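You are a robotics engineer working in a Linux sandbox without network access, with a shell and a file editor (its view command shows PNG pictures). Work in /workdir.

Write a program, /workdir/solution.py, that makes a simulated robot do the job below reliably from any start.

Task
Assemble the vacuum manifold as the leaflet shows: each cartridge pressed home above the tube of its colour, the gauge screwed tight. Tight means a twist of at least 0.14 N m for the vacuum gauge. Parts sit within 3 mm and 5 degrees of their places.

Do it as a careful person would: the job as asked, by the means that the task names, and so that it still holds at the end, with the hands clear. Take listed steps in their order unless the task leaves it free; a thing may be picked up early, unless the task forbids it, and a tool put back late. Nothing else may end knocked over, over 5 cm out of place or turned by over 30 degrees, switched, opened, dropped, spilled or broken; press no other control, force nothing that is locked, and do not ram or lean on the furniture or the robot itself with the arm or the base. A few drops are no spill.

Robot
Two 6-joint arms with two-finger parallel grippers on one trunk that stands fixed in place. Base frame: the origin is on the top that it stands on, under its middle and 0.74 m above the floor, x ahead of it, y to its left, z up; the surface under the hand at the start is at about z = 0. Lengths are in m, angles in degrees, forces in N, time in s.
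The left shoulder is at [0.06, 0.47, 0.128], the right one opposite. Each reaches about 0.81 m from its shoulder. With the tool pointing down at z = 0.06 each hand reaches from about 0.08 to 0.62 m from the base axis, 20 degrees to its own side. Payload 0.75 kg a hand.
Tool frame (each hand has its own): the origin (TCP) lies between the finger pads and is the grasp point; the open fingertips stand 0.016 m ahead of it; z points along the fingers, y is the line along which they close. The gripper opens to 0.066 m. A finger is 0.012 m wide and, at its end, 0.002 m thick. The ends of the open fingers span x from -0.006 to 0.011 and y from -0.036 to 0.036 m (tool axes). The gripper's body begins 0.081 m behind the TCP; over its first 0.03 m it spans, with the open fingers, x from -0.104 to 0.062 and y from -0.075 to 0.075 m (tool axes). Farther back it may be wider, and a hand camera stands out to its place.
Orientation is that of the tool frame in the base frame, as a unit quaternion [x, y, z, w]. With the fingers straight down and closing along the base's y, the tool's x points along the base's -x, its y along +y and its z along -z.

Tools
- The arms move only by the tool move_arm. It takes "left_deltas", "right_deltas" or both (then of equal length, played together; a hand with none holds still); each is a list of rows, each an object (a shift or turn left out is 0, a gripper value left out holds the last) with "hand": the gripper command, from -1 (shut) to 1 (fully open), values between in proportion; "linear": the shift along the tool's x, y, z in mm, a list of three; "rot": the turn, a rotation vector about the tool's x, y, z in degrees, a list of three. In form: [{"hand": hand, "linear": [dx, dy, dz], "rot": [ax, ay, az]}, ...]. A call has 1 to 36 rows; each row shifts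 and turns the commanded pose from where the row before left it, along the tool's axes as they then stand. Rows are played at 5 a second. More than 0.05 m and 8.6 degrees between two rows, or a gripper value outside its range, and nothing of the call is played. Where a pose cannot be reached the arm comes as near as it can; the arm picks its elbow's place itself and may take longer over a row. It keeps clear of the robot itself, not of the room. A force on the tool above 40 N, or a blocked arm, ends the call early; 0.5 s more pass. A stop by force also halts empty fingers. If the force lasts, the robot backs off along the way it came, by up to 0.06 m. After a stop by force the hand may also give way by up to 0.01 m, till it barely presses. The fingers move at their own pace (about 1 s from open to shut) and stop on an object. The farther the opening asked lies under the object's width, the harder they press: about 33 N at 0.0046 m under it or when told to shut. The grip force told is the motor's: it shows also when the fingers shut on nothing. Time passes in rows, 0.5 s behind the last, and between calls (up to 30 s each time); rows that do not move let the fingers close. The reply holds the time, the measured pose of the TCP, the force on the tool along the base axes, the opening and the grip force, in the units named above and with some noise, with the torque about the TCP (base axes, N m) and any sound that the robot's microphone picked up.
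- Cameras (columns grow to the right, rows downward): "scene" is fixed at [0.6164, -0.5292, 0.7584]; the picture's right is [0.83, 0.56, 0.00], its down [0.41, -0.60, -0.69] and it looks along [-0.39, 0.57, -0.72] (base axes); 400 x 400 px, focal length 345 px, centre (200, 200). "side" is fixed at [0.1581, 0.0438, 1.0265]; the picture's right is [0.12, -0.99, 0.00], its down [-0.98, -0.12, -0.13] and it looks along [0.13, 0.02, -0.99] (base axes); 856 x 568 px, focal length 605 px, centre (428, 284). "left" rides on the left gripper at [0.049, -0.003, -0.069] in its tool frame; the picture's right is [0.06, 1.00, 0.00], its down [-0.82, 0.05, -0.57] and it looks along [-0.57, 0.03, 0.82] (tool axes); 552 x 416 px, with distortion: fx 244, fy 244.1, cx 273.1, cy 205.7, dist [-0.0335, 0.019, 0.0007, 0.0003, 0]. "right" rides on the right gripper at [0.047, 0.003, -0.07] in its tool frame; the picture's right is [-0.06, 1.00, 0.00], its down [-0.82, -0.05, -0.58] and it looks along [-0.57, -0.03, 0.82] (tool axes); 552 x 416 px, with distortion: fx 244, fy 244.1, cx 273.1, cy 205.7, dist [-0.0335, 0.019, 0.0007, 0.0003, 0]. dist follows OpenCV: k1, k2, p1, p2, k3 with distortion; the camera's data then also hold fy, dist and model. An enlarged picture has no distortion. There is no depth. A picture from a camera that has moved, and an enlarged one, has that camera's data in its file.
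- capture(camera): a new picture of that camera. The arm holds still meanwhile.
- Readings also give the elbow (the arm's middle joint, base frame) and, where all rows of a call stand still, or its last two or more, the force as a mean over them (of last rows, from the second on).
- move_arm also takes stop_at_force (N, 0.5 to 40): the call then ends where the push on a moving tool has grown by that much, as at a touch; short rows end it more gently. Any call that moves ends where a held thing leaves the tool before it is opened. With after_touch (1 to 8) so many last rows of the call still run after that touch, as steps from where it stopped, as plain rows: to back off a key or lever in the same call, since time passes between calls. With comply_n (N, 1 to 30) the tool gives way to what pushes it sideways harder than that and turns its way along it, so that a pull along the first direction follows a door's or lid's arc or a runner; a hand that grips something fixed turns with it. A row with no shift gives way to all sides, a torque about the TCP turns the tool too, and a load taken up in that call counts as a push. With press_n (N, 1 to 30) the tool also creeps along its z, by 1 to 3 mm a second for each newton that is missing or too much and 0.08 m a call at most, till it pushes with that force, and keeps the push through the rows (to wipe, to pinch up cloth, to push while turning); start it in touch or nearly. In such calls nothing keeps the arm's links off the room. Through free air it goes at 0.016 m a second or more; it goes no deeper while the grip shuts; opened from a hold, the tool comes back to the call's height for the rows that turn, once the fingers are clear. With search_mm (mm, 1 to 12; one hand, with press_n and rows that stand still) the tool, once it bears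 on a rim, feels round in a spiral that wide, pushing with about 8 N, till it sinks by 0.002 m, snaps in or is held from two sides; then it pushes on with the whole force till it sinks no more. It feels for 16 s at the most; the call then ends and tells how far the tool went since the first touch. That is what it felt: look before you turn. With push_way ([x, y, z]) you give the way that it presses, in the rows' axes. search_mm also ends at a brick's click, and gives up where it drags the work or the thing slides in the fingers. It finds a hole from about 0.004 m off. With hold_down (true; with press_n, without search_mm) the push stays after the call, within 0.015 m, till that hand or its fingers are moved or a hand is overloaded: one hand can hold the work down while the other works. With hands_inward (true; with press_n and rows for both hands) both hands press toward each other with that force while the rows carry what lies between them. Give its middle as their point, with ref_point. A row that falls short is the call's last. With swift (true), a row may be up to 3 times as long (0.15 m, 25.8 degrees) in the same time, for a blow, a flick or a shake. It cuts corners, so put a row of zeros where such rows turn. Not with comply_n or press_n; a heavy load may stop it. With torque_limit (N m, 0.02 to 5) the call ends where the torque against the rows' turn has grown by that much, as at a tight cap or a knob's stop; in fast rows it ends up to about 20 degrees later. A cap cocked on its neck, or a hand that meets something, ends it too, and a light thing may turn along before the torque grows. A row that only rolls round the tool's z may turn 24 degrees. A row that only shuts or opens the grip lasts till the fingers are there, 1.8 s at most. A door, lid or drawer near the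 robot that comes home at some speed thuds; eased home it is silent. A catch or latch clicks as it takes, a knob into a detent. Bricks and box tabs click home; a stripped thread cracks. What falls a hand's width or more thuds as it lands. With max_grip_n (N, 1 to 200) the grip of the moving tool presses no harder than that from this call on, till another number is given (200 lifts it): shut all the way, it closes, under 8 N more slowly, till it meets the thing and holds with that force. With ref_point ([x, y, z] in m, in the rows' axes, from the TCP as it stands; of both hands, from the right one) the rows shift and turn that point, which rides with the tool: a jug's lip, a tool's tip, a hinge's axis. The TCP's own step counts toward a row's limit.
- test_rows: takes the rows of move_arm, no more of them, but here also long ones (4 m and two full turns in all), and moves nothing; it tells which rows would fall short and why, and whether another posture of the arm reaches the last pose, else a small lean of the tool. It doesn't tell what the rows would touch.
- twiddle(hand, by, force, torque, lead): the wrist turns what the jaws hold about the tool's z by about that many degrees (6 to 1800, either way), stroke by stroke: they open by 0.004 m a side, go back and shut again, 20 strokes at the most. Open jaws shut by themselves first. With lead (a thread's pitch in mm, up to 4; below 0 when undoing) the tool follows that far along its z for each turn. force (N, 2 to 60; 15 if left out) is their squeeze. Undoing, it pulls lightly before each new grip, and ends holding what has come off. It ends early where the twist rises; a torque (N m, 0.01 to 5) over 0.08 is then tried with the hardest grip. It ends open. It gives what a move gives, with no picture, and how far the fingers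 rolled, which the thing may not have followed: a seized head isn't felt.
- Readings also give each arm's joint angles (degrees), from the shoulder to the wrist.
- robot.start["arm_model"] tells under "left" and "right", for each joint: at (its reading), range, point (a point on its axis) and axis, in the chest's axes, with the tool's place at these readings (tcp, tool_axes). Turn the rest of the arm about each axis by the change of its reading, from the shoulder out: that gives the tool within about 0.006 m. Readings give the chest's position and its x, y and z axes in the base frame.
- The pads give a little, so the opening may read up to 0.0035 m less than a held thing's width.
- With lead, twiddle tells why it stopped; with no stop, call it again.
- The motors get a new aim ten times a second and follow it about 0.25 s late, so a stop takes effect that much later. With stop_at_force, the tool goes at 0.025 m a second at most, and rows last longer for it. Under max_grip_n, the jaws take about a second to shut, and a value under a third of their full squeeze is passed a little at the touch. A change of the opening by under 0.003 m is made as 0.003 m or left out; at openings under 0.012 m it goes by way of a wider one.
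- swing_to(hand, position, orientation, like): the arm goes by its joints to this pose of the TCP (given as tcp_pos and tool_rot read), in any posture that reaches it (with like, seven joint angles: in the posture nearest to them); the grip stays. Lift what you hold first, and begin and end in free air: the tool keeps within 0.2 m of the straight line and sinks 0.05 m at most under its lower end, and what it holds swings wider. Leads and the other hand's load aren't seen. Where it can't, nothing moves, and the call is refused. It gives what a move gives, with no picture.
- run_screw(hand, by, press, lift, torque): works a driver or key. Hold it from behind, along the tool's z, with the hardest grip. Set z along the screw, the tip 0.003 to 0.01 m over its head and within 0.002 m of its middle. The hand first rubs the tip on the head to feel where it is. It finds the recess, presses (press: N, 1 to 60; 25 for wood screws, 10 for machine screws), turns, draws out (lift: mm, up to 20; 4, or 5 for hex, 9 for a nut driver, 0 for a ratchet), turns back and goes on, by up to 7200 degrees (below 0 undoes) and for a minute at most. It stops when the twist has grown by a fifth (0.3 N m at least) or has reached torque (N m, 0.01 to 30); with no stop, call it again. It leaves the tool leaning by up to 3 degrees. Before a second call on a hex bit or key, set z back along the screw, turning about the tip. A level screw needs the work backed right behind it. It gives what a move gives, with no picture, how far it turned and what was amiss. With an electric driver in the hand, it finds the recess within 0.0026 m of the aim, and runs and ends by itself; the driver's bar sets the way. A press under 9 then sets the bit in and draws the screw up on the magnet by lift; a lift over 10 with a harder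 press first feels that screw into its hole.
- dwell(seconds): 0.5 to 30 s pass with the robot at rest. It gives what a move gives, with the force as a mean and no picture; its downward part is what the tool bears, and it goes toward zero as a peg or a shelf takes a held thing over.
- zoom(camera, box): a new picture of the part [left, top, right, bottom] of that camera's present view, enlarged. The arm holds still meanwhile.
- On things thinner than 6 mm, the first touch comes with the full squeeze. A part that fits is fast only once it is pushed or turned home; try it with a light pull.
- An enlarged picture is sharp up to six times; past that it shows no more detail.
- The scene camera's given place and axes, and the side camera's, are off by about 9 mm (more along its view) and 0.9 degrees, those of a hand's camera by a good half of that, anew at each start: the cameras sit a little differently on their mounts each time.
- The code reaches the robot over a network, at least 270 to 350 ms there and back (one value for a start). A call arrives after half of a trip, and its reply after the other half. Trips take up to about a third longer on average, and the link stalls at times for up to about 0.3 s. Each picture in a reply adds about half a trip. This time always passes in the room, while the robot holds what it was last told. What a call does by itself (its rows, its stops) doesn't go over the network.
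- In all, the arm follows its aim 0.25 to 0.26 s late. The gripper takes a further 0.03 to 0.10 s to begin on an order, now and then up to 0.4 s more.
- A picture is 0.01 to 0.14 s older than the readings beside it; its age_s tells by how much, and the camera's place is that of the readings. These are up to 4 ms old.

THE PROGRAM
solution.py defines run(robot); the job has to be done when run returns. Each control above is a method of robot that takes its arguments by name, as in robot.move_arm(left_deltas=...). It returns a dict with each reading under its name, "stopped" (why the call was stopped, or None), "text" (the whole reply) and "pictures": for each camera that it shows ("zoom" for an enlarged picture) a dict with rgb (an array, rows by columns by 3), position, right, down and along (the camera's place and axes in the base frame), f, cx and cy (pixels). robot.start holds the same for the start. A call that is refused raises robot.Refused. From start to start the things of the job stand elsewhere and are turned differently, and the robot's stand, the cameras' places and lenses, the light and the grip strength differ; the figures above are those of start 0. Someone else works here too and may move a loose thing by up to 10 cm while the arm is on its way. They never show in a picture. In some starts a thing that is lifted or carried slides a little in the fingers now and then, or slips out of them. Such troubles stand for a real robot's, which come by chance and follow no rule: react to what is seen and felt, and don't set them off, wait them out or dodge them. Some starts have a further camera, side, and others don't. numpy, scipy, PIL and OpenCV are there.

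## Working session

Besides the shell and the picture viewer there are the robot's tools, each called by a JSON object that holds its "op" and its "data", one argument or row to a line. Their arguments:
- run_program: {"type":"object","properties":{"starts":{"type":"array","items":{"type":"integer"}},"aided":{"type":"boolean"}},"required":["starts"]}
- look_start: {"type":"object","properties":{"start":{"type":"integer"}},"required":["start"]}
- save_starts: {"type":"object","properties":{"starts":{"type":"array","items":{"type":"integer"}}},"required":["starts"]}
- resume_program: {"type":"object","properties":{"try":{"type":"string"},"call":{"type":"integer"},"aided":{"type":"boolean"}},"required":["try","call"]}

Start 0 reads:
time_s: 0.0
left_tcp_pos: [0.3337, 0.1137, 0.2445]
left_tool_rot: [0.003, 1.0, 0.006, -0.004]
left_contact_force: [0.1, -1.1, 0.3]
left_ft_torque: [0.04, 0.02, 0.0]
left_finger_gap: 0.066
left_grip_force: 0.0
left_joint angles: [52.5, 19.7, 0.0, 60.0, 0.0, 101.2, 52.1]
left_elbow: [0.156, 0.345, 0.3899]
right_tcp_pos: [0.3073, -0.1751, 0.2879]
right_tool_rot: [-0.002, 1.0, -0.005, -0.004]
right_contact_force: [-0.6, -1.2, 0.2]
right_ft_torque: [-0.03, 0.03, 0.04]
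right_finger_gap: 0.066
right_grip_force: 0.0
right_joint angles: [50.0, 7.0, 0.0, 69.7, 0.0, 104.2, 49.7]
right_elbow: [0.121, -0.3971, 0.4189]
chest position: [-0.0001, 0.0001, 0.128]
chest axes: [[1.0, -0.0002, 0.0], [0.0002, 1.0, 0.0], [0.0, 0.0, 1.0]]
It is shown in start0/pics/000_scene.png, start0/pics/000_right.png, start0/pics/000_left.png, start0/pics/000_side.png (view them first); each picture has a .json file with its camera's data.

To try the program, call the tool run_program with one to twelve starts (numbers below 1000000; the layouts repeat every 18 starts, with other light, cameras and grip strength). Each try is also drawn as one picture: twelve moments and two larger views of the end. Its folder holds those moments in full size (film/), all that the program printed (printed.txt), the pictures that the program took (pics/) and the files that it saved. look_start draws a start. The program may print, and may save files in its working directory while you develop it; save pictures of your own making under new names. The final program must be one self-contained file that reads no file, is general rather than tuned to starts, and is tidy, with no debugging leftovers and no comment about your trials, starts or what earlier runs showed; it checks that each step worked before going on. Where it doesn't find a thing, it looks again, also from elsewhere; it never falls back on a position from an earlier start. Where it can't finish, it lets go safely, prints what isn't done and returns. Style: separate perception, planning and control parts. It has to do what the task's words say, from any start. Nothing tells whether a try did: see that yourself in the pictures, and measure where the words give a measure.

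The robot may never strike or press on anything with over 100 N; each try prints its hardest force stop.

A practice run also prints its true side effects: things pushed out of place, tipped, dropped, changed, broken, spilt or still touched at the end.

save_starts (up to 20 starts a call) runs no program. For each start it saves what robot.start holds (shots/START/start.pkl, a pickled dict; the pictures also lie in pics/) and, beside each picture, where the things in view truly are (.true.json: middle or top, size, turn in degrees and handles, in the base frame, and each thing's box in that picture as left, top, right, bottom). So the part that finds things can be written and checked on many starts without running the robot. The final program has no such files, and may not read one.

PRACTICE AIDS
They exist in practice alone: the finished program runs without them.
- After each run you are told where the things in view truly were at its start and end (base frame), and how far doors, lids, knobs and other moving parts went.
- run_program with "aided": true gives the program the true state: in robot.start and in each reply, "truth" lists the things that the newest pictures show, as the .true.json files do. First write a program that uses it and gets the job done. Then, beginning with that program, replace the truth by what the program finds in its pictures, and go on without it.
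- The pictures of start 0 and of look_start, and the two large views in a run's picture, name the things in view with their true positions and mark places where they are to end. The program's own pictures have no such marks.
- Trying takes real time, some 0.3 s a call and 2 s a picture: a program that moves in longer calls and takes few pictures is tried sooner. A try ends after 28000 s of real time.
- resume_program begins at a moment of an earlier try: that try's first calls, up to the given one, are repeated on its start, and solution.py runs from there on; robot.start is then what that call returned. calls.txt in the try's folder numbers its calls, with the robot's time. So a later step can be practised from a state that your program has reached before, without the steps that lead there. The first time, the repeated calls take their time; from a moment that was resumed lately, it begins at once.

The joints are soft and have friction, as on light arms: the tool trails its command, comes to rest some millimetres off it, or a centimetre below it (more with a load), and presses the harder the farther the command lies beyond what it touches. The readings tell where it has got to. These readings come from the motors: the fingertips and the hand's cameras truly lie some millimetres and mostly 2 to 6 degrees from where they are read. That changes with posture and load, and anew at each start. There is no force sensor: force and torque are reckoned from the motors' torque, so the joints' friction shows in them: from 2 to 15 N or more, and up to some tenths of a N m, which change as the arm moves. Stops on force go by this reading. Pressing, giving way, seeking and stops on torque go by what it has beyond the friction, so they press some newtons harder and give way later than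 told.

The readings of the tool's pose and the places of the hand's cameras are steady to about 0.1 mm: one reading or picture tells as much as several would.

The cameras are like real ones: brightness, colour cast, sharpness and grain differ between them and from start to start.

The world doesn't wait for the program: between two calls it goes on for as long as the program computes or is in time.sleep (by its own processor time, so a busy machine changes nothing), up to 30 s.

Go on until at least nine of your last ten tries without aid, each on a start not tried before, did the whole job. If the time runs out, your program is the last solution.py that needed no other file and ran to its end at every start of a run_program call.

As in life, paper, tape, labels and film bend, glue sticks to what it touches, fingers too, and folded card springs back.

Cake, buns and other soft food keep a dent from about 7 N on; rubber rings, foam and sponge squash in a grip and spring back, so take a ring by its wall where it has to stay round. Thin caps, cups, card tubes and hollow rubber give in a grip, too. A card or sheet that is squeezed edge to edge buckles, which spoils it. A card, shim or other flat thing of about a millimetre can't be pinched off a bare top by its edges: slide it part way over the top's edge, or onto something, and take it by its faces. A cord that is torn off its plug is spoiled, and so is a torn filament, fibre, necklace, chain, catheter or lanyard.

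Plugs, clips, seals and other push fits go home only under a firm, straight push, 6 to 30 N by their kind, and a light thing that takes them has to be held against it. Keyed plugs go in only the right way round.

```bash
cd /workdir && ls -laR . | head -50 && cat start0/pics/*.json && nproc && free -g && python3 -c "import cv2, numpy, scipy; print(cv2.__version__, numpy.__version__, scipy.__version__)"
```

```text
.:
total 16
drwxr-xr-x  4 agent agent 4096 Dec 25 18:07 .
drwxr-xr-x 22 root  root  4096 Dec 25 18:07 ..
drwxr-xr-x  2 agent agent 4096 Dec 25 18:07 pics
drwxr-xr-x  3 agent agent 4096 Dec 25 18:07 start0

./pics:
total 8
drwxr-xr-x 2 agent agent 4096 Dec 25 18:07 .
drwxr-xr-x 4 agent agent 4096 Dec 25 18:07 ..

./start0:
total 12
drwxr-xr-x 3 agent agent 4096 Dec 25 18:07 .
drwxr-xr-x 4 agent agent 4096 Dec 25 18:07 ..
drwxr-xr-x 2 agent agent 4096 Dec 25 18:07 pics

./start0/pics:
total 1440
drwxr-xr-x 2 agent agent   4096 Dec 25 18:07 .
drwxr-xr-x 3 agent agent   4096 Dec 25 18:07 ..
-rw-r--r-- 1 agent agent    273 Jan  1  1970 000_left.json
-rw-r--r-- 1 agent agent 285710 Jan  1  1970 000_left.png
-rw-r--r-- 1 agent agent    276 Jan  1  1970 000_right.json
-rw-r--r-- 1 agent agent 295708 Jan  1  1970 000_right.png
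-rw-r--r-- 1 agent agent    198 Jan  1  1970 000_scene.json
-rw-r--r-- 1 agent agent 288818 Jan  1  1970 000_scene.png
-rw-r--r-- 1 agent agent    195 Jan  1  1970 000_side.json
-rw-r--r-- 1 agent agent 571710 Jan  1  1970 000_side.png
{"position": [0.2868, 0.11, 0.3143], "right": [-0.0539, 0.9984, 0.0133], "down": [0.8223, 0.0368, 0.5678], "along": [0.5665, 0.0416, -0.8231], "f": 244.0, "cx": 273.1, "cy": 205.7, "fy": 244.1, "dist": [-0.0335, 0.019, 0.0007, 0.0003, 0], "model": "radial", "age_s": 0.038}{"position": [0.2602, -0.1723, 0.3575], "right": [0.0557, 0.9984, -0.0114], "down": [0.8214, -0.0394, 0.5689], "along": [0.5675, -0.041, -0.8224], "f": 244.0, "cx": 273.1, "cy": 205.7, "fy": 244.1, "dist": [-0.0335, 0.019, 0.0007, 0.0003, 0], "model": "radial", "age_s": 0.04}{"position": [0.6164, -0.5292, 0.7584], "right": [0.8255, 0.5644, 0.0], "down": [0.4074, -0.5958, -0.6921], "along": [-0.3907, 0.5714, -0.7218], "f": 344.8, "cx": 200.0, "cy": 200.0, "age_s": 0.035}{"position": [0.1581, 0.0438, 1.0265], "right": [0.121, -0.9927, 0.0], "down": [-0.9844, -0.12, -0.1286], "along": [0.1276, 0.0156, -0.9917], "f": 605.4, "cx": 428.0, "cy": 284.0, "age_s": 0.037}2
               total        used        free      shared  buff/cache   available
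Mem:               3           0           3           0           0           3
Swap:              0           0           0
4.12.0 2.3.5 1.16.1
```

View /workdir/start0/pics/000_scene.png

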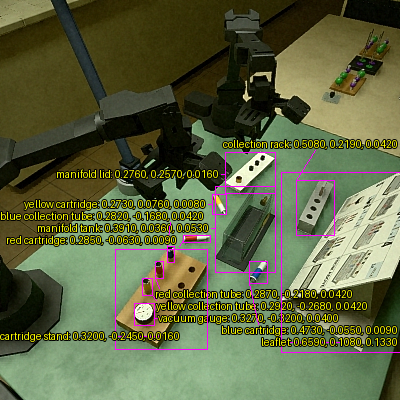

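View /workdir/start0/pics/000_side.png

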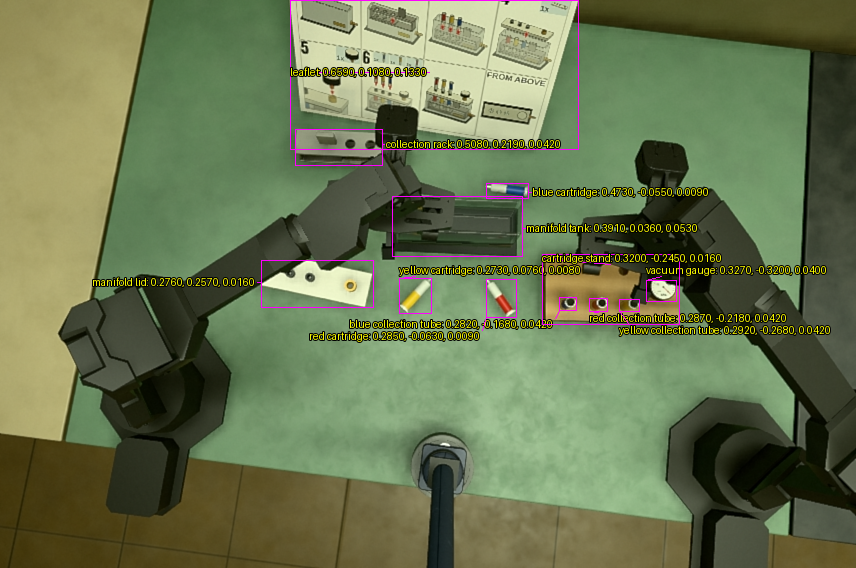

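View /workdir/start0/pics/000_left.png

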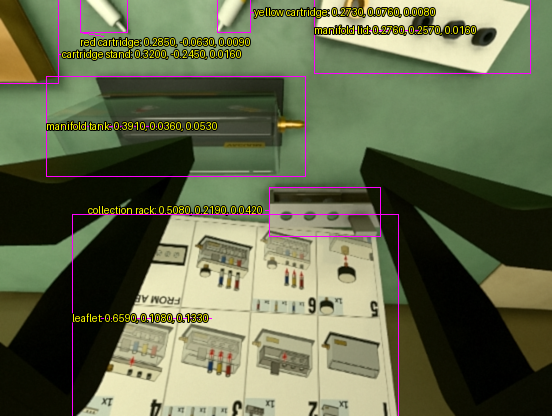

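View /workdir/start0/pics/000_right.png

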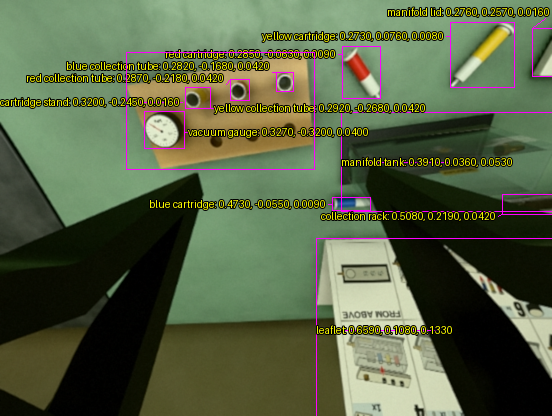

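{"op": "save_starts", "data": {
  "starts": [0,1,2,3,4,5,6,7,8,9,10,11,12,13,14,15,16,17]
}}

```text
shots/0: start.pkl, pics/000_scene.true.json, pics/000_right.true.json, pics/000_left.true.json, pics/000_side.true.json
shots/1: start.pkl, pics/000_scene.true.json, pics/000_right.true.json, pics/000_left.true.json, pics/000_side.true.json
shots/2: start.pkl, pics/000_scene.true.json, pics/000_right.true.json, pics/000_left.true.json, pics/000_side.true.json
shots/3: start.pkl, pics/000_scene.true.json, pics/000_right.true.json, pics/000_left.true.json, pics/000_side.true.json
shots/4: start.pkl, pics/000_scene.true.json, pics/000_right.true.json, pics/000_left.true.json, pics/000_side.true.json
shots/5: start.pkl, pics/000_scene.true.json, pics/000_right.true.json, pics/000_left.true.json, pics/000_side.true.json
shots/6: start.pkl, pics/000_scene.true.json, pics/000_right.true.json, pics/000_left.true.json, pics/000_side.true.json
shots/7: start.pkl, pics/000_scene.true.json, pics/000_right.true.json, pics/000_left.true.json, pics/000_side.true.json
shots/8: start.pkl, pics/000_scene.true.json, pics/000_right.true.json, pics/000_left.true.json, pics/000_side.true.json
shots/9: start.pkl, pics/000_scene.true.json, pics/000_right.true.json, pics/000_left.true.json, pics/000_side.true.json
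shots/10: start.pkl, pics/000_scene.true.json, pics/000_right.true.json, pics/000_left.true.json, pics/000_side.true.json
shots/11: start.pkl, pics/000_scene.true.json, pics/000_right.true.json, pics/000_left.true.json, pics/000_side.true.json
shots/12: start.pkl, pics/000_scene.true.json, pics/000_right.true.json, pics/000_left.true.json, pics/000_side.true.json
shots/13: start.pkl, pics/000_scene.true.json, pics/000_right.true.json, pics/000_left.true.json, pics/000_side.true.json
shots/14: start.pkl, pics/000_scene.true.json, pics/000_right.true.json, pics/000_left.true.json, pics/000_side.true.json
shots/15: start.pkl, pics/000_scene.true.json, pics/000_right.true.json, pics/000_left.true.json, pics/000_side.true.json
shots/16: start.pkl, pics/000_scene.true.json, pics/000_right.true.json, pics/000_left.true.json, pics/000_side.true.json
shots/17: start.pkl, pics/000_scene.true.json, pics/000_right.true.json, pics/000_left.true.json, pics/000_side.true.json
```

```bash
cd /workdir && ls shots/0 shots/0/pics && cat shots/0/pics/000_scene.true.json && python3 -c "
import pickle, pprint
d=pickle.load(open('shots/0/start.pkl','rb'))
for k,v in d.items():
    if k=='pictures':
        for c,p in v.items():
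            print(c,{kk:(vv.shape if hasattr(vv,'shape') and vv.ndim>1 else vv) for kk,vv in p.items()})
    else:
        print(k); pprint.pprint(v,width=200)
"
```

```text
shots/0:
pics
start.pkl

shots/0/pics:
000_left.json
000_left.png
000_left.true.json
000_right.json
000_right.png
000_right.true.json
000_scene.json
000_scene.png
000_scene.true.json
000_side.json
000_side.png
000_side.true.json
{"time_s": 0.0, "things": [{"name": "manifold tank", "centre": [0.391, 0.036, 0.053], "size": [0.238, 0.084, 0.106], "yaw": 95.0, "tilt": 0, "foot_top_z": [0.0, 0.106], "box": [215, 186, 275, 272]}, {"name": "collection rack", "centre": [0.508, 0.219, 0.042], "size": [0.185, 0.043, 0.083], "yaw": 94.0, "tilt": 0, "foot_top_z": [0.0, 0.083], "box": [296, 180, 334, 235]}, {"name": "manifold lid", "centre": [0.276, 0.257, 0.016], "size": [0.2, 0.058, 0.032], "yaw": -95.0, "tilt": 0, "foot_top_z": [0.0, 0.032], "box": [225, 152, 275, 193]}, {"name": "red collection tube", "centre": [0.287, -0.218, 0.042], "size": [0.016, 0.016, 0.075], "yaw": -84.0, "tilt": 0, "foot_top_z": [0.004, 0.079], "box": [155, 261, 163, 278]}, {"name": "yellow collection tube", "centre": [0.292, -0.268, 0.042], "size": [0.016, 0.016, 0.075], "yaw": -84.0, "tilt": 0, "foot_top_z": [0.004, 0.079], "box": [142, 278, 152, 295]}, {"name": "blue collection tube", "centre": [0.282, -0.168, 0.042], "size": [0.016, 0.016, 0.075], "yaw": -84.0, "tilt": 0, "foot_top_z": [0.004, 0.079], "box": [167, 246, 174, 262]}, {"name": "vacuum gauge", "centre": [0.327, -0.32, 0.04], "size": [0.042, 0.042, 0.038], "yaw": -84.0, "tilt": 0, "foot_top_z": [0.021, 0.059], "box": [134, 303, 154, 325]}, {"name": "red cartridge", "centre": [0.285, -0.063, 0.009], "size": [0.021, 0.021, 0.071], "yaw": 41.0, "tilt": 87, "foot_top_z": [-0.003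, 0.021], "box": [183, 235, 210, 242]}, {"name": "yellow cartridge", "centre": [0.273, 0.076, 0.008], "size": [0.021, 0.021, 0.071], "yaw": 50.0, "tilt": 88, "foot_top_z": [-0.007, 0.024], "box": [212, 194, 226, 214]}, {"name": "blue cartridge", "centre": [0.473, -0.055, 0.009], "size": [0.021, 0.021, 0.071], "yaw": 89.0, "tilt": 87, "foot_top_z": [-0.003, 0.021], "box": [249, 261, 267, 283]}, {"name": "cartridge stand", "centre": [0.32, -0.245, 0.016], "size": [0.22, 0.11, 0.032], "yaw": -84.0, "tilt": 0, "foot_top_z": [0.0, 0.032], "box": [115, 249, 207, 349]}, {"name": "leaflet", "centre": [0.659, 0.108, 0.133], "size": [0.42, 0.193, 0.265], "yaw": -92.0, "tilt": 0, "foot_top_z": [0.0, 0.265], "box": [281, 172, 400, 352]}]}stopped
None
text
('time_s: 0.0\n'
 'left_tcp_pos: [0.3337, 0.1137, 0.2445]\n'
 'left_tool_rot: [0.003, 1.0, 0.006, -0.004]\n'
 'left_contact_force: [0.1, -1.1, 0.3]\n'
 'left_ft_torque: [0.04, 0.02, 0.0]\n'
 'left_finger_gap: 0.066\n'
 'left_grip_force: 0.0\n'
 'left_joint angles: [52.5, 19.7, 0.0, 60.0, 0.0, 101.2, 52.1]\n'
 'left_elbow: [0.156, 0.345, 0.3899]\n'
 'right_tcp_pos: [0.3073, -0.1751, 0.2879]\n'
 'right_tool_rot: [-0.002, 1.0, -0.005, -0.004]\n'
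 'right_contact_force: [-0.6, -1.2, 0.2]\n'
 'right_ft_torque: [-0.03, 0.03, 0.04]\n'
 'right_finger_gap: 0.066\n'
 'right_grip_force: 0.0\n'
 'right_joint angles: [50.0, 7.0, 0.0, 69.7, 0.0, 104.2, 49.7]\n'
 'right_elbow: [0.121, -0.3971, 0.4189]\n'
 'chest position: [-0.0001, 0.0001, 0.128]\n'
 'chest axes: [[1.0, -0.0002, 0.0], [0.0002, 1.0, 0.0], [0.0, 0.0, 1.0]]')
time_s
0.0
left_tcp_pos
[0.3337, 0.1137, 0.2445]
left_tool_rot
[0.003, 1.0, 0.006, -0.004]
left_contact_force
[0.1, -1.1, 0.3]
left_ft_torque
[0.04, 0.02, 0.0]
left_finger_gap
0.066
left_grip_force
0.0
left_joint angles
[52.5, 19.7, 0.0, 60.0, 0.0, 101.2, 52.1]
left_elbow
[0.156, 0.345, 0.3899]
right_tcp_pos
[0.3073, -0.1751, 0.2879]
right_tool_rot
[-0.002, 1.0, -0.005, -0.004]
right_contact_force
[-0.6, -1.2, 0.2]
right_ft_torque
[-0.03, 0.03, 0.04]
right_finger_gap
0.066
right_grip_force
0.0
right_joint angles
[50.0, 7.0, 0.0, 69.7, 0.0, 104.2, 49.7]
right_elbow
[0.121, -0.3971, 0.4189]
chest position
[-0.0001, 0.0001, 0.128]
chest axes
[[1.0, -0.0002, 0.0], [0.0002, 1.0, 0.0], [0.0, 0.0, 1.0]]
scene {'position': array([ 0.6164, -0.5292,  0.7584]), 'right': array([0.8255, 0.5644, 0.    ]), 'down': array([ 0.4074, -0.5958, -0.6921]), 'along': array([-0.3907,  0.5714, -0.7218]), 'f': 344.8, 'cx': 200.0, 'cy': 200.0, 'age_s': 0.035, 'rgb': (400, 400, 3)}
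right {'position': array([ 0.2602, -0.1723,  0.3575]), 'right': array([ 0.0557,  0.9984, -0.0114]), 'down': array([ 0.8214, -0.0394,  0.5689]), 'along': array([ 0.5675, -0.041 , -0.8224]), 'f': 244.0, 'cx': 273.1, 'cy': 205.7, 'fy': 244.1, 'dist': array([-0.0335,  0.019 ,  0.0007,  0.0003,  0.    ]), 'model': 'radial', 'age_s': 0.04, 'rgb': (416, 552, 3)}
left {'position': array([0.2868, 0.11  , 0.3143]), 'right': array([-0.0539,  0.9984,  0.0133]), 'down': array([0.8223, 0.0368, 0.5678]), 'along': array([ 0.5665,  0.0416, -0.8231]), 'f': 244.0, 'cx': 273.1, 'cy': 205.7, 'fy': 244.1, 'dist': array([-0.0335,  0.019 ,  0.0007,  0.0003,  0.    ]), 'model': 'radial', 'age_s': 0.038, 'rgb': (416, 552, 3)}
side {'position': array([0.1581, 0.0438, 1.0265]), 'right': array([ 0.121 , -0.9927,  0.    ]), 'down': array([-0.9844, -0.12  , -0.1286]), 'along': array([ 0.1276,  0.0156, -0.9917]), 'f': 605.4, 'cx': 428.0, 'cy': 284.0, 'age_s': 0.037, 'rgb': (568, 856, 3)}
arm_model
{'left': {'at': [52.46, 19.69, 0.0, 59.98, 0.03, 101.23, 52.14],
          'axis': [[0.0, 0.0, -1.0], [0.7929, 0.6094, 0.0], [0.0, 0.0, 0.0], [0.7929, 0.6094, 0.0], [-0.5995, 0.78, -0.1793], [0.7929, 0.6093, -0.0005], [0.01, -0.0122, 0.9999]],
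          'point': [[0.06, 0.47, -0.048], [0.06, 0.47, 0.0], [0.06, 0.47, 0.0], [0.1558, 0.3454, 0.2624], [0.2757, 0.1894, 0.2983], [0.3356, 0.1114, 0.3162], [0.3346, 0.1127, 0.2115]],
          'range': [[-175.0, 175.0], [-104.0, 70.0], [0.0, 0.0], [2.0, 178.0], [-175.0, 175.0], [-105.0, 126.0], [-175.0, 175.0]],
          'slides': [False, False, False, False, False, False, False],
          'tcp': [0.3337, 0.1138, 0.1165],
          'tool_axes': [[-0.9999, 0.0048, 0.0093], [0.0049, 0.9999, 0.0122], [-0.0092, 0.0122, -0.9999]]},
 'right': {'at': [50.05, 7.0, 0.0, 69.66, -0.02, 104.16, 49.75],
           'axis': [[0.0, 0.0, 1.0], [-0.7666, 0.6421, 0.0], [0.0, 0.0, 0.0], [-0.7666, 0.6421, 0.0], [0.6248, 0.7459, 0.2306], [-0.7665, 0.6422, -0.0003], [-0.009, -0.0113, -0.9999]],
           'point': [[0.06, -0.47, -0.048], [0.06, -0.47, 0.0], [0.06, -0.47, 0.0], [0.1214, -0.3966, 0.2905], [0.2464, -0.2475, 0.3367], [0.3089, -0.1729, 0.3597], [0.308, -0.1741, 0.255]],
           'range': [[-175.0, 175.0], [-104.0, 70.0], [0.0, 0.0], [2.0, 178.0], [-175.0, 175.0], [-105.0, 126.0], [-175.0, 175.0]],
           'slides': [False, False, False, False, False, False, False],
           'tcp': [0.3072, -0.1751, 0.16],
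           'tool_axes': [[-1.0, -0.0043, 0.0083], [-0.0044, 0.9999, -0.0113], [-0.0082, -0.0113, -0.9999]]}}
```

```bash
cd /workdir && python3 -c "
import json,glob,pickle
for s in range(18):
    d={}
    for f in glob.glob(f'shots/{s}/pics/*.true.json'):
        for t in json.load(open(f))['things']:
            d[t['name']]=t
    st=pickle.load(open(f'shots/{s}/start.pkl','rb'))
    print('START',s, list(st['pictures']), st['left_tcp_pos'], st['right_tcp_pos'], st['arm_model']['left']['point'][1], st['chest position'])
    for n in sorted(d):
        t=d[n]
        print('   %-24s'%n,t['centre'],t['size'],t['yaw'],t['tilt'],t['foot_top_z'], {k:v for k,v in t.items() if k not in ('name','centre','size','yaw','tilt','foot_top_z','box')} or '')
"
```

```text
START 0 ['scene', 'right', 'left', 'side'] [0.3337, 0.1137, 0.2445] [0.3073, -0.1751, 0.2879] [0.06, 0.47, 0.0] [-0.0001, 0.0001, 0.128]
   blue cartridge           [0.473, -0.055, 0.009] [0.021, 0.021, 0.071] 89.0 87 [-0.003, 0.021] 
   blue collection tube     [0.282, -0.168, 0.042] [0.016, 0.016, 0.075] -84.0 0 [0.004, 0.079] 
   cartridge stand          [0.32, -0.245, 0.016] [0.22, 0.11, 0.032] -84.0 0 [0.0, 0.032] 
   collection rack          [0.508, 0.219, 0.042] [0.185, 0.043, 0.083] 94.0 0 [0.0, 0.083] 
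   leaflet                  [0.659, 0.108, 0.133] [0.42, 0.193, 0.265] -92.0 0 [0.0, 0.265] 
   manifold lid             [0.276, 0.257, 0.016] [0.2, 0.058, 0.032] -95.0 0 [0.0, 0.032] 
   manifold tank            [0.391, 0.036, 0.053] [0.238, 0.084, 0.106] 95.0 0 [0.0, 0.106] 
   red cartridge            [0.285, -0.063, 0.009] [0.021, 0.021, 0.071] 41.0 87 [-0.003, 0.021] 
   red collection tube      [0.287, -0.218, 0.042] [0.016, 0.016, 0.075] -84.0 0 [0.004, 0.079] 
   vacuum gauge             [0.327, -0.32, 0.04] [0.042, 0.042, 0.038] -84.0 0 [0.021, 0.059] 
   yellow cartridge         [0.273, 0.076, 0.008] [0.021, 0.021, 0.071] 50.0 88 [-0.007, 0.024] 
   yellow collection tube   [0.292, -0.268, 0.042] [0.016, 0.016, 0.075] -84.0 0 [0.004, 0.079] 
START 1 ['scene', 'right', 'left', 'side'] [0.3006, 0.4702, 0.319] [0.2987, -0.3449, 0.3235] [0.06, 0.47, 0.0] [0.0001, -0.0, 0.128]
   blue cartridge           [0.113, -0.002, 0.009] [0.021, 0.021, 0.071] 133.0 87 [-0.003, 0.021] 
   blue collection tube     [0.232, -0.272, 0.042] [0.016, 0.016, 0.075] -78.0 0 [0.004, 0.079] 
   cartridge stand          [0.278, -0.344, 0.016] [0.22, 0.11, 0.032] -78.0 0 [0.0, 0.032] 
   collection rack          [0.531, 0.261, 0.042] [0.185, 0.043, 0.083] -138.0 0 [0.0, 0.083] 
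   manifold lid             [0.038, 0.158, 0.016] [0.2, 0.058, 0.032] 134.0 0 [0.0, 0.032] 
   manifold tank            [0.254, -0.043, 0.053] [0.238, 0.084, 0.106] 87.0 0 [0.0, 0.106] 
   red cartridge            [0.385, -0.132, 0.008] [0.021, 0.021, 0.071] -24.0 88 [-0.007, 0.024] 
   red collection tube      [0.243, -0.321, 0.042] [0.016, 0.016, 0.075] -78.0 0 [0.004, 0.079] 
   vacuum gauge             [0.294, -0.418, 0.04] [0.042, 0.042, 0.038] -78.0 0 [0.021, 0.059] 
   yellow cartridge         [0.403, 0.008, 0.009] [0.021, 0.021, 0.071] -153.0 87 [-0.003, 0.021] 
   yellow collection tube   [0.253, -0.37, 0.042] [0.016, 0.016, 0.075] -78.0 0 [0.004, 0.079] 
START 2 ['scene', 'right', 'left', 'side'] [0.3962, 0.4712, 0.2726] [0.3215, -0.4665, 0.2783] [0.06, 0.47, 0.0] [-0.0002, -0.0, 0.128]
   blue cartridge           [0.388, -0.099, 0.009] [0.021, 0.021, 0.071] 98.0 87 [-0.003, 0.021] 
   blue collection tube     [0.194, -0.206, 0.042] [0.016, 0.016, 0.075] -76.0 0 [0.004, 0.079] 
   cartridge stand          [0.243, -0.276, 0.016] [0.22, 0.11, 0.032] -76.0 0 [0.0, 0.032] 
   collection rack          [0.337, 0.336, 0.042] [0.185, 0.043, 0.083] -63.0 0 [0.0, 0.083] 
   manifold lid             [0.059, 0.256, 0.016] [0.2, 0.058, 0.032] 31.0 0 [0.0, 0.032] 
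   manifold tank            [0.267, 0.031, 0.053] [0.238, 0.084, 0.106] -109.0 0 [0.0, 0.106] 
   red cartridge            [0.127, 0.0, 0.009] [0.021, 0.021, 0.071] 169.0 87 [-0.003, 0.021] 
   red collection tube      [0.207, -0.254, 0.042] [0.016, 0.016, 0.075] -76.0 0 [0.004, 0.079] 
   vacuum gauge             [0.261, -0.349, 0.04] [0.042, 0.042, 0.038] -76.0 0 [0.021, 0.059] 
   yellow cartridge         [0.067, -0.275, 0.009] [0.021, 0.021, 0.071] 71.0 87 [-0.003, 0.021] 
   yellow collection tube   [0.219, -0.303, 0.042] [0.016, 0.016, 0.075] -76.0 0 [0.004, 0.079] 
START 3 ['scene', 'right', 'left', 'side'] [0.3492, 0.0497, 0.2436] [0.3178, -0.3275, 0.3238] [0.06, 0.47, 0.0] [-0.0001, -0.0, 0.1281]
   blue cartridge           [0.09, -0.067, 0.009] [0.021, 0.021, 0.071] -35.0 87 [-0.003, 0.021] 
   blue collection tube     [0.277, -0.142, 0.042] [0.016, 0.016, 0.075] -97.0 0 [0.004, 0.079] 
   cartridge stand          [0.298, -0.225, 0.016] [0.22, 0.11, 0.032] -97.0 0 [0.0, 0.032] 
   collection rack          [0.384, 0.392, 0.042] [0.185, 0.043, 0.083] 113.0 0 [0.0, 0.083] 
   leaflet                  [0.506, -0.039, 0.133] [0.42, 0.193, 0.265] -90.0 0 [0.0, 0.265] 
   manifold lid             [0.155, 0.294, 0.016] [0.2, 0.058, 0.032] 19.0 0 [0.0, 0.032] 
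   manifold tank            [0.198, 0.039, 0.053] [0.238, 0.084, 0.106] -7.0 0 [0.0, 0.106] 
   red cartridge            [0.305, -0.379, 0.009] [0.021, 0.021, 0.071] -91.0 87 [-0.006, 0.023] 
   red collection tube      [0.271, -0.191, 0.042] [0.016, 0.016, 0.075] -97.0 0 [0.004, 0.079] 
   vacuum gauge             [0.289, -0.299, 0.04] [0.042, 0.042, 0.038] -97.0 0 [0.021, 0.059] 
   yellow cartridge         [0.18, -0.227, 0.009] [0.021, 0.021, 0.071] -55.0 87 [-0.003, 0.021] 
   yellow collection tube   [0.265, -0.241, 0.042] [0.016, 0.016, 0.075] -97.0 0 [0.004, 0.079] 
START 4 ['scene', 'right', 'left', 'side'] [0.2821, 0.0596, 0.2673] [0.307, -0.1751, 0.2894] [0.06, 0.47, 0.0] [0.0, 0.0, 0.128]
   blue cartridge           [0.442, -0.121, 0.009] [0.021, 0.021, 0.071] -65.0 87 [-0.003, 0.021] 
   blue collection tube     [0.265, -0.175, 0.042] [0.016, 0.016, 0.075] -90.0 0 [0.004, 0.079] 
   cartridge stand          [0.295, -0.255, 0.016] [0.22, 0.11, 0.032] -90.0 0 [0.0, 0.032] 
   collection rack          [0.268, 0.396, 0.042] [0.185, 0.043, 0.083] 36.0 0 [0.0, 0.083] 
   leaflet                  [0.615, -0.055, 0.133] [0.42, 0.193, 0.265] -85.0 0 [0.0, 0.265] 
   manifold lid             [0.112, 0.268, 0.016] [0.2, 0.058, 0.032] 93.0 0 [0.0, 0.032] 
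   manifold tank            [0.22, -0.005, 0.053] [0.238, 0.084, 0.106] -5.0 0 [0.0, 0.106] 
   red cartridge            [0.102, -0.263, 0.009] [0.021, 0.021, 0.071] 122.0 87 [-0.003, 0.021] 
   red collection tube      [0.265, -0.225, 0.042] [0.016, 0.016, 0.075] -90.0 0 [0.004, 0.079] 
   vacuum gauge             [0.295, -0.33, 0.04] [0.042, 0.042, 0.038] -90.0 0 [0.021, 0.059] 
   yellow cartridge         [0.36, 0.116, 0.009] [0.021, 0.021, 0.071] -30.0 88 [-0.006, 0.024] 
   yellow collection tube   [0.265, -0.275, 0.042] [0.016, 0.016, 0.075] -90.0 0 [0.004, 0.079] 
START 5 ['scene', 'right', 'left', 'side'] [0.3888, 0.3339, 0.2703] [0.3476, -0.063, 0.2434] [0.06, 0.47, 0.0] [0.0, -0.0, 0.128]
   blue cartridge           [0.31, -0.051, 0.008] [0.021, 0.021, 0.071] -45.0 88 [-0.007, 0.024] 
   blue collection tube     [0.211, -0.012, 0.042] [0.016, 0.016, 0.075] -104.0 0 [0.004, 0.079] 
   cartridge stand          [0.22, -0.097, 0.016] [0.22, 0.11, 0.032] -104.0 0 [0.0, 0.032] 
   collection rack          [0.503, 0.381, 0.042] [0.185, 0.043, 0.083] 41.0 0 [0.0, 0.083] 
   leaflet                  [0.637, 0.03, 0.133] [0.42, 0.193, 0.265] -85.0 0 [0.0, 0.265] 
   manifold lid             [0.157, 0.292, 0.016] [0.2, 0.058, 0.032] -19.0 0 [0.0, 0.032] 
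   manifold tank            [0.391, 0.137, 0.053] [0.238, 0.084, 0.106] -98.0 0 [0.0, 0.106] 
   red cartridge            [0.386, -0.137, 0.009] [0.021, 0.021, 0.071] 8.0 88 [-0.006, 0.024] 
   red collection tube      [0.198, -0.06, 0.042] [0.016, 0.016, 0.075] -104.0 0 [0.004, 0.079] 
   vacuum gauge             [0.201, -0.169, 0.04] [0.042, 0.042, 0.038] -104.0 0 [0.021, 0.059] 
   yellow cartridge         [0.254, 0.135, 0.008] [0.021, 0.021, 0.071] 117.0 88 [-0.007, 0.024] 
   yellow collection tube   [0.186, -0.109, 0.042] [0.016, 0.016, 0.075] -104.0 0 [0.004, 0.079] 
START 6 ['scene', 'right', 'left', 'side'] [0.3006, 0.4705, 0.3249] [0.3276, -0.4452, 0.3363] [0.06, 0.47, 0.0] [-0.0001, 0.0, 0.1282]
   blue cartridge           [0.086, -0.15, 0.009] [0.021, 0.021, 0.071] -36.0 87 [-0.003, 0.021] 
   blue collection tube     [0.297, -0.241, 0.042] [0.016, 0.016, 0.075] -91.0 0 [0.004, 0.079] 
   cartridge stand          [0.325, -0.321, 0.016] [0.22, 0.11, 0.032] -91.0 0 [0.0, 0.032] 
   collection rack          [0.371, 0.304, 0.042] [0.185, 0.043, 0.083] 42.0 0 [0.0, 0.083] 
   manifold lid             [0.182, 0.116, 0.016] [0.2, 0.058, 0.032] -180.0 0 [0.0, 0.032] 
   manifold tank            [0.319, -0.054, 0.053] [0.238, 0.084, 0.106] 135.0 0 [0.0, 0.106] 
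   red cartridge            [0.218, -0.346, 0.009] [0.021, 0.021, 0.071] 109.0 87 [-0.003, 0.021] 
   red collection tube      [0.295, -0.291, 0.042] [0.016, 0.016, 0.075] -91.0 0 [0.004, 0.079] 
   vacuum gauge             [0.323, -0.396, 0.04] [0.042, 0.042, 0.038] -91.0 0 [0.021, 0.059] 
   yellow cartridge         [0.161, -0.332, 0.009] [0.021, 0.021, 0.071] 106.0 87 [-0.003, 0.021] 
   yellow collection tube   [0.294, -0.341, 0.042] [0.016, 0.016, 0.075] -91.0 0 [0.004, 0.079] 
START 7 ['scene', 'right', 'left', 'side'] [0.3414, 0.0887, 0.2438] [0.3172, -0.1548, 0.2455] [0.06, 0.47, 0.0] [-0.0, 0.0, 0.1282]
   blue cartridge           [0.419, -0.184, 0.009] [0.021, 0.021, 0.071] -86.0 87 [-0.003, 0.021] 
   blue collection tube     [0.185, -0.163, 0.042] [0.016, 0.016, 0.075] -88.0 0 [0.004, 0.079] 
   cartridge stand          [0.217, -0.242, 0.016] [0.22, 0.11, 0.032] -88.0 0 [0.0, 0.032] 
   collection rack          [0.381, 0.356, 0.042] [0.185, 0.043, 0.083] -76.0 0 [0.0, 0.083] 
   leaflet                  [0.607, 0.03, 0.133] [0.42, 0.193, 0.265] -84.0 0 [0.0, 0.265] 
   manifold lid             [0.102, 0.291, 0.016] [0.2, 0.058, 0.032] -145.0 0 [0.0, 0.032] 
   manifold tank            [0.281, 0.079, 0.053] [0.238, 0.084, 0.106] 1.0 0 [0.0, 0.106] 
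   red cartridge            [0.347, -0.121, 0.009] [0.021, 0.021, 0.071] 149.0 87 [-0.003, 0.021] 
   red collection tube      [0.187, -0.213, 0.042] [0.016, 0.016, 0.075] -88.0 0 [0.004, 0.079] 
   vacuum gauge             [0.22, -0.317, 0.04] [0.042, 0.042, 0.038] -88.0 0 [0.021, 0.059] 
   yellow cartridge         [0.125, -0.028, 0.009] [0.021, 0.021, 0.071] 68.0 87 [-0.003, 0.021] 
   yellow collection tube   [0.188, -0.263, 0.042] [0.016, 0.016, 0.075] -88.0 0 [0.004, 0.079] 
START 8 ['scene', 'right', 'left', 'side'] [0.2858, 0.0362, 0.2439] [0.4147, -0.3249, 0.2451] [0.06, 0.47, 0.0] [0.0001, -0.0002, 0.128]
   blue cartridge           [0.384, -0.156, 0.009] [0.021, 0.021, 0.071] -50.0 87 [-0.003, 0.021] 
   blue collection tube     [0.226, -0.13, 0.042] [0.016, 0.016, 0.075] -94.0 0 [0.004, 0.079] 
   cartridge stand          [0.251, -0.212, 0.016] [0.22, 0.11, 0.032] -94.0 0 [0.0, 0.032] 
   collection rack          [0.448, 0.372, 0.042] [0.185, 0.043, 0.083] -101.0 0 [0.0, 0.083] 
   leaflet                  [0.602, 0.009, 0.133] [0.42, 0.193, 0.265] -90.0 0 [0.0, 0.265] 
   manifold lid             [0.076, 0.207, 0.016] [0.2, 0.058, 0.032] -120.0 0 [0.0, 0.032] 
   manifold tank            [0.328, 0.063, 0.053] [0.238, 0.084, 0.106] 94.0 0 [0.0, 0.106] 
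   red cartridge            [0.444, 0.075, 0.009] [0.021, 0.021, 0.071] 96.0 87 [-0.003, 0.021] 
   red collection tube      [0.223, -0.18, 0.042] [0.016, 0.016, 0.075] -94.0 0 [0.004, 0.079] 
   vacuum gauge             [0.246, -0.287, 0.04] [0.042, 0.042, 0.038] -94.0 0 [0.021, 0.059] 
   yellow cartridge         [0.449, -0.258, 0.009] [0.021, 0.021, 0.071] -170.0 87 [-0.003, 0.021] 
   yellow collection tube   [0.22, -0.23, 0.042] [0.016, 0.016, 0.075] -94.0 0 [0.004, 0.079] 
START 9 ['scene', 'right', 'left', 'side'] [0.2859, 0.035, 0.2438] [0.3011, -0.1842, 0.2668] [0.06, 0.47, 0.0] [-0.0001, 0.0, 0.1281]
   blue cartridge           [0.383, -0.165, 0.009] [0.021, 0.021, 0.071] 5.0 87 [-0.003, 0.021] 
   blue collection tube     [0.24, -0.188, 0.042] [0.016, 0.016, 0.075] -101.0 0 [0.004, 0.079] 
   cartridge stand          [0.254, -0.273, 0.016] [0.22, 0.11, 0.032] -101.0 0 [0.0, 0.032] 
   collection rack          [0.443, 0.198, 0.042] [0.185, 0.043, 0.083] -92.0 0 [0.0, 0.083] 
   leaflet                  [0.605, -0.01, 0.133] [0.42, 0.193, 0.265] -90.0 0 [0.0, 0.265] 
   manifold lid             [0.173, 0.249, 0.016] [0.2, 0.058, 0.032] -78.0 0 [0.0, 0.032] 
   manifold tank            [0.299, 0.038, 0.053] [0.238, 0.084, 0.106] 0.0 0 [0.0, 0.106] 
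   red cartridge            [0.227, -0.087, 0.009] [0.021, 0.021, 0.071] -94.0 87 [-0.003, 0.021] 
   red collection tube      [0.23, -0.237, 0.042] [0.016, 0.016, 0.075] -101.0 0 [0.004, 0.079] 
   vacuum gauge             [0.239, -0.346, 0.04] [0.042, 0.042, 0.038] -101.0 0 [0.021, 0.059] 
   yellow cartridge         [0.356, -0.073, 0.009] [0.021, 0.021, 0.071] 129.0 87 [-0.003, 0.021] 
   yellow collection tube   [0.221, -0.286, 0.042] [0.016, 0.016, 0.075] -101.0 0 [0.004, 0.079] 
START 10 ['scene', 'right', 'left', 'side'] [0.3972, 0.4693, 0.3092] [0.3601, -0.4791, 0.3154] [0.06, 0.47, 0.0] [-0.0001, 0.0, 0.1279]
   blue cartridge           [0.363, -0.261, 0.009] [0.021, 0.021, 0.071] 49.0 87 [-0.003, 0.021] 
   blue collection tube     [0.215, -0.225, 0.042] [0.016, 0.016, 0.075] -90.0 0 [0.004, 0.079] 
   cartridge stand          [0.245, -0.305, 0.016] [0.22, 0.11, 0.032] -90.0 0 [0.0, 0.032] 
   collection rack          [0.299, 0.115, 0.042] [0.185, 0.043, 0.083] 35.0 0 [0.0, 0.083] 
   manifold lid             [0.115, 0.125, 0.016] [0.2, 0.058, 0.032] 80.0 0 [0.0, 0.032] 
   manifold tank            [0.251, -0.09, 0.053] [0.238, 0.084, 0.106] 21.0 0 [0.0, 0.106] 
   red cartridge            [0.082, -0.228, 0.009] [0.021, 0.021, 0.071] -165.0 88 [-0.006, 0.024] 
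   red collection tube      [0.215, -0.275, 0.042] [0.016, 0.016, 0.075] -90.0 0 [0.004, 0.079] 
   vacuum gauge             [0.245, -0.38, 0.04] [0.042, 0.042, 0.038] -90.0 0 [0.021, 0.059] 
   yellow cartridge         [0.381, -0.379, 0.009] [0.021, 0.021, 0.071] -69.0 87 [-0.003, 0.021] 
   yellow collection tube   [0.215, -0.325, 0.042] [0.016, 0.016, 0.075] -90.0 0 [0.004, 0.079] 
START 11 ['scene', 'right', 'left', 'side'] [0.3967, 0.4692, 0.2876] [0.2969, -0.4629, 0.2945] [0.06, 0.47, 0.0] [0.0, -0.0003, 0.128]
   blue cartridge           [0.217, -0.331, 0.009] [0.021, 0.021, 0.071] -39.0 87 [-0.003, 0.021] 
   blue collection tube     [0.308, -0.219, 0.042] [0.016, 0.016, 0.075] -93.0 0 [0.004, 0.079] 
   cartridge stand          [0.334, -0.3, 0.016] [0.22, 0.11, 0.032] -93.0 0 [0.0, 0.032] 
   collection rack          [0.404, 0.167, 0.042] [0.185, 0.043, 0.083] -79.0 0 [0.0, 0.083] 
   manifold lid             [0.228, 0.077, 0.016] [0.2, 0.058, 0.032] -12.0 0 [0.0, 0.032] 
   manifold tank            [0.293, -0.083, 0.053] [0.238, 0.084, 0.106] -23.0 0 [0.0, 0.106] 
   red cartridge            [0.26, -0.51, 0.009] [0.021, 0.021, 0.071] -75.0 87 [-0.003, 0.021] 
   red collection tube      [0.305, -0.269, 0.042] [0.016, 0.016, 0.075] -93.0 0 [0.004, 0.079] 
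   vacuum gauge             [0.331, -0.375, 0.04] [0.042, 0.042, 0.038] -93.0 0 [0.021, 0.059] 
   yellow cartridge         [0.114, -0.156, 0.009] [0.021, 0.021, 0.071] 111.0 87 [-0.003, 0.021] 
   yellow collection tube   [0.303, -0.319, 0.042] [0.016, 0.016, 0.075] -93.0 0 [0.004, 0.079] 
START 12 ['scene', 'right', 'left', 'side'] [0.3963, 0.4693, 0.2915] [0.3019, -0.289, 0.2984] [0.06, 0.47, 0.0] [-0.0, -0.0001, 0.1281]
   blue cartridge           [0.209, -0.202, 0.009] [0.021, 0.021, 0.071] -122.0 87 [-0.003, 0.021] 
   blue collection tube     [0.381, -0.283, 0.042] [0.016, 0.016, 0.075] -77.0 0 [0.004, 0.079] 
   cartridge stand          [0.429, -0.355, 0.016] [0.22, 0.11, 0.032] -77.0 0 [0.0, 0.032] 
   collection rack          [0.466, 0.041, 0.042] [0.185, 0.043, 0.083] 102.0 0 [0.0, 0.083] 
   manifold lid             [0.241, 0.242, 0.016] [0.2, 0.058, 0.032] 158.0 0 [0.0, 0.032] 
   manifold tank            [0.326, -0.07, 0.053] [0.238, 0.084, 0.106] -78.0 0 [0.0, 0.106] 
   red cartridge            [0.49, -0.116, 0.008] [0.021, 0.021, 0.071] -115.0 88 [-0.007, 0.024] 
   red collection tube      [0.393, -0.332, 0.042] [0.016, 0.016, 0.075] -77.0 0 [0.004, 0.079] 
   top plate                [0.325, 0.765, 0.014] [0.068, 0.068, 0.027] -84.0 0 [0.0, 0.027] 
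   vacuum gauge             [0.446, -0.428, 0.04] [0.042, 0.042, 0.038] -77.0 0 [0.021, 0.059] 
   yellow cartridge         [0.176, -0.09, 0.009] [0.021, 0.021, 0.071] 145.0 87 [-0.003, 0.021] 
   yellow collection tube   [0.404, -0.381, 0.042] [0.016, 0.016, 0.075] -77.0 0 [0.004, 0.079] 
START 13 ['scene', 'right', 'left', 'side'] [0.331, 0.1217, 0.2447] [0.2989, -0.1874, 0.2655] [0.06, 0.47, 0.0] [0.0001, 0.0001, 0.128]
   blue cartridge           [0.137, -0.157, 0.009] [0.021, 0.021, 0.071] -20.0 87 [-0.003, 0.021] 
   blue collection tube     [0.263, -0.14, 0.042] [0.016, 0.016, 0.075] -94.0 0 [0.004, 0.079] 
   cartridge stand          [0.288, -0.222, 0.016] [0.22, 0.11, 0.032] -94.0 0 [0.0, 0.032] 
   collection rack          [0.424, 0.349, 0.042] [0.185, 0.043, 0.083] -44.0 0 [0.0, 0.083] 
   leaflet                  [0.558, 0.016, 0.133] [0.42, 0.193, 0.265] -88.0 0 [0.0, 0.265] 
   manifold lid             [0.103, 0.231, 0.016] [0.2, 0.058, 0.032] -96.0 0 [0.0, 0.032] 
   manifold tank            [0.198, -0.003, 0.053] [0.238, 0.084, 0.106] -165.0 0 [0.0, 0.106] 
   red cartridge            [0.397, -0.158, 0.009] [0.021, 0.021, 0.071] -51.0 87 [-0.003, 0.021] 
   red collection tube      [0.26, -0.19, 0.042] [0.016, 0.016, 0.075] -94.0 0 [0.004, 0.079] 
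   vacuum gauge             [0.283, -0.296, 0.04] [0.042, 0.042, 0.038] -94.0 0 [0.021, 0.059] 
   yellow cartridge         [0.248, 0.166, 0.009] [0.021, 0.021, 0.071] -97.0 87 [-0.003, 0.021] 
   yellow collection tube   [0.256, -0.24, 0.042] [0.016, 0.016, 0.075] -94.0 0 [0.004, 0.079] 
START 14 ['scene', 'right', 'left', 'side'] [0.2742, 0.09, 0.2901] [0.3047, -0.179, 0.2695] [0.06, 0.47, 0.0] [-0.0002, -0.0001, 0.128]
   blue cartridge           [0.365, -0.307, 0.009] [0.021, 0.021, 0.071] -95.0 87 [-0.003, 0.021] 
   blue collection tube     [0.169, -0.169, 0.042] [0.016, 0.016, 0.075] -76.0 0 [0.004, 0.079] 
   cartridge stand          [0.217, -0.24, 0.016] [0.22, 0.11, 0.032] -76.0 0 [0.0, 0.032] 
   collection rack          [0.417, 0.225, 0.042] [0.185, 0.043, 0.083] 71.0 0 [0.0, 0.083] 
   leaflet                  [0.615, 0.065, 0.133] [0.42, 0.193, 0.265] -94.0 0 [0.0, 0.265] 
   manifold lid             [0.047, 0.261, 0.016] [0.2, 0.058, 0.032] 118.0 0 [0.0, 0.032] 
   manifold tank            [0.354, -0.006, 0.053] [0.238, 0.084, 0.106] 13.0 0 [0.0, 0.106] 
   red cartridge            [0.349, -0.139, 0.009] [0.021, 0.021, 0.071] -80.0 87 [-0.003, 0.021] 
   red collection tube      [0.181, -0.218, 0.042] [0.016, 0.016, 0.075] -76.0 0 [0.004, 0.079] 
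   vacuum gauge             [0.235, -0.313, 0.04] [0.042, 0.042, 0.038] -76.0 0 [0.021, 0.059] 
   yellow cartridge         [0.308, 0.195, 0.009] [0.021, 0.021, 0.071] -18.0 87 [-0.003, 0.021] 
   yellow collection tube   [0.193, -0.266, 0.042] [0.016, 0.016, 0.075] -76.0 0 [0.004, 0.079] 
START 15 ['scene', 'right', 'left', 'side'] [0.3454, 0.0724, 0.2437] [0.3145, -0.1604, 0.2698] [0.06, 0.47, 0.0] [0.0002, -0.0001, 0.128]
   blue cartridge           [0.275, -0.025, 0.008] [0.021, 0.021, 0.071] -83.0 88 [-0.007, 0.024] 
   blue collection tube     [0.232, -0.154, 0.042] [0.016, 0.016, 0.075] -97.0 0 [0.004, 0.079] 
   cartridge stand          [0.251, -0.237, 0.016] [0.22, 0.11, 0.032] -97.0 0 [0.0, 0.032] 
   collection rack          [0.299, 0.437, 0.042] [0.185, 0.043, 0.083] -54.0 0 [0.0, 0.083] 
   leaflet                  [0.628, 0.014, 0.133] [0.42, 0.193, 0.265] -92.0 0 [0.0, 0.265] 
   manifold lid             [0.152, 0.218, 0.016] [0.2, 0.058, 0.032] -109.0 0 [0.0, 0.032] 
   manifold tank            [0.376, 0.143, 0.053] [0.238, 0.084, 0.106] -124.0 0 [0.0, 0.106] 
   red cartridge            [0.314, -0.081, 0.009] [0.021, 0.021, 0.071] -21.0 88 [-0.006, 0.024] 
   red collection tube      [0.225, -0.203, 0.042] [0.016, 0.016, 0.075] -97.0 0 [0.004, 0.079] 
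   vacuum gauge             [0.242, -0.311, 0.04] [0.042, 0.042, 0.038] -97.0 0 [0.021, 0.059] 
   yellow cartridge         [0.215, -0.093, 0.009] [0.021, 0.021, 0.071] -120.0 88 [-0.006, 0.024] 
   yellow collection tube   [0.219, -0.253, 0.042] [0.016, 0.016, 0.075] -97.0 0 [0.004, 0.079] 
START 16 ['scene', 'right', 'left', 'side'] [0.3952, 0.4692, 0.2032] [0.2948, -0.3456, 0.3576] [0.06, 0.47, 0.0] [-0.0, 0.0003, 0.1282]
   blue cartridge           [0.392, -0.076, 0.009] [0.021, 0.021, 0.071] 161.0 87 [-0.003, 0.021] 
   blue collection tube     [0.238, -0.26, 0.042] [0.016, 0.016, 0.075] -83.0 0 [0.004, 0.079] 
   cartridge stand          [0.278, -0.335, 0.016] [0.22, 0.11, 0.032] -83.0 0 [0.0, 0.032] 
   collection rack          [0.348, 0.168, 0.042] [0.185, 0.043, 0.083] 7.0 0 [0.0, 0.083] 
   manifold lid             [0.177, 0.219, 0.016] [0.2, 0.058, 0.032] 75.0 0 [0.0, 0.032] 
   manifold tank            [0.207, -0.017, 0.053] [0.238, 0.084, 0.106] -154.0 0 [0.0, 0.106] 
   red cartridge            [0.302, -0.144, 0.009] [0.021, 0.021, 0.071] -99.0 87 [-0.006, 0.023] 
   red collection tube      [0.245, -0.309, 0.042] [0.016, 0.016, 0.075] -83.0 0 [0.004, 0.079] 
   top plate                [0.275, 0.815, 0.014] [0.068, 0.068, 0.027] -84.0 0 [0.0, 0.027] 
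   vacuum gauge             [0.287, -0.41, 0.04] [0.042, 0.042, 0.038] -83.0 0 [0.021, 0.059] 
   yellow cartridge         [0.177, -0.158, 0.009] [0.021, 0.021, 0.071] 24.0 87 [-0.003, 0.021] 
   yellow collection tube   [0.251, -0.359, 0.042] [0.016, 0.016, 0.075] -83.0 0 [0.004, 0.079] 
START 17 ['scene', 'right', 'left', 'side'] [0.35, 0.0469, 0.2424] [0.3045, -0.1786, 0.2446] [0.06, 0.47, 0.0] [0.0001, 0.0001, 0.128]
   blue cartridge           [0.416, 0.169, 0.009] [0.021, 0.021, 0.071] 69.0 87 [-0.003, 0.021] 
   blue collection tube     [0.266, -0.161, 0.042] [0.016, 0.016, 0.075] -89.0 0 [0.004, 0.079] 
   cartridge stand          [0.297, -0.241, 0.016] [0.22, 0.11, 0.032] -89.0 0 [0.0, 0.032] 
   collection rack          [0.154, 0.231, 0.042] [0.185, 0.043, 0.083] 6.0 0 [0.0, 0.083] 
   leaflet                  [0.587, 0.184, 0.133] [0.42, 0.193, 0.265] -88.0 0 [0.0, 0.265] 
   manifold lid             [0.144, 0.061, 0.016] [0.2, 0.058, 0.032] 89.0 0 [0.0, 0.032] 
   manifold tank            [0.284, 0.045, 0.053] [0.238, 0.084, 0.106] -88.0 0 [0.0, 0.106] 
   red cartridge            [0.148, -0.15, 0.009] [0.021, 0.021, 0.071] -130.0 88 [-0.006, 0.024] 
   red collection tube      [0.267, -0.211, 0.042] [0.016, 0.016, 0.075] -89.0 0 [0.004, 0.079] 
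   vacuum gauge             [0.298, -0.316, 0.04] [0.042, 0.042, 0.038] -89.0 0 [0.021, 0.059] 
   yellow cartridge         [0.429, 0.054, 0.009] [0.021, 0.021, 0.071] -2.0 88 [-0.006, 0.024] 
   yellow collection tube   [0.268, -0.261, 0.042] [0.016, 0.016, 0.075] -89.0 0 [0.004, 0.079] 
```

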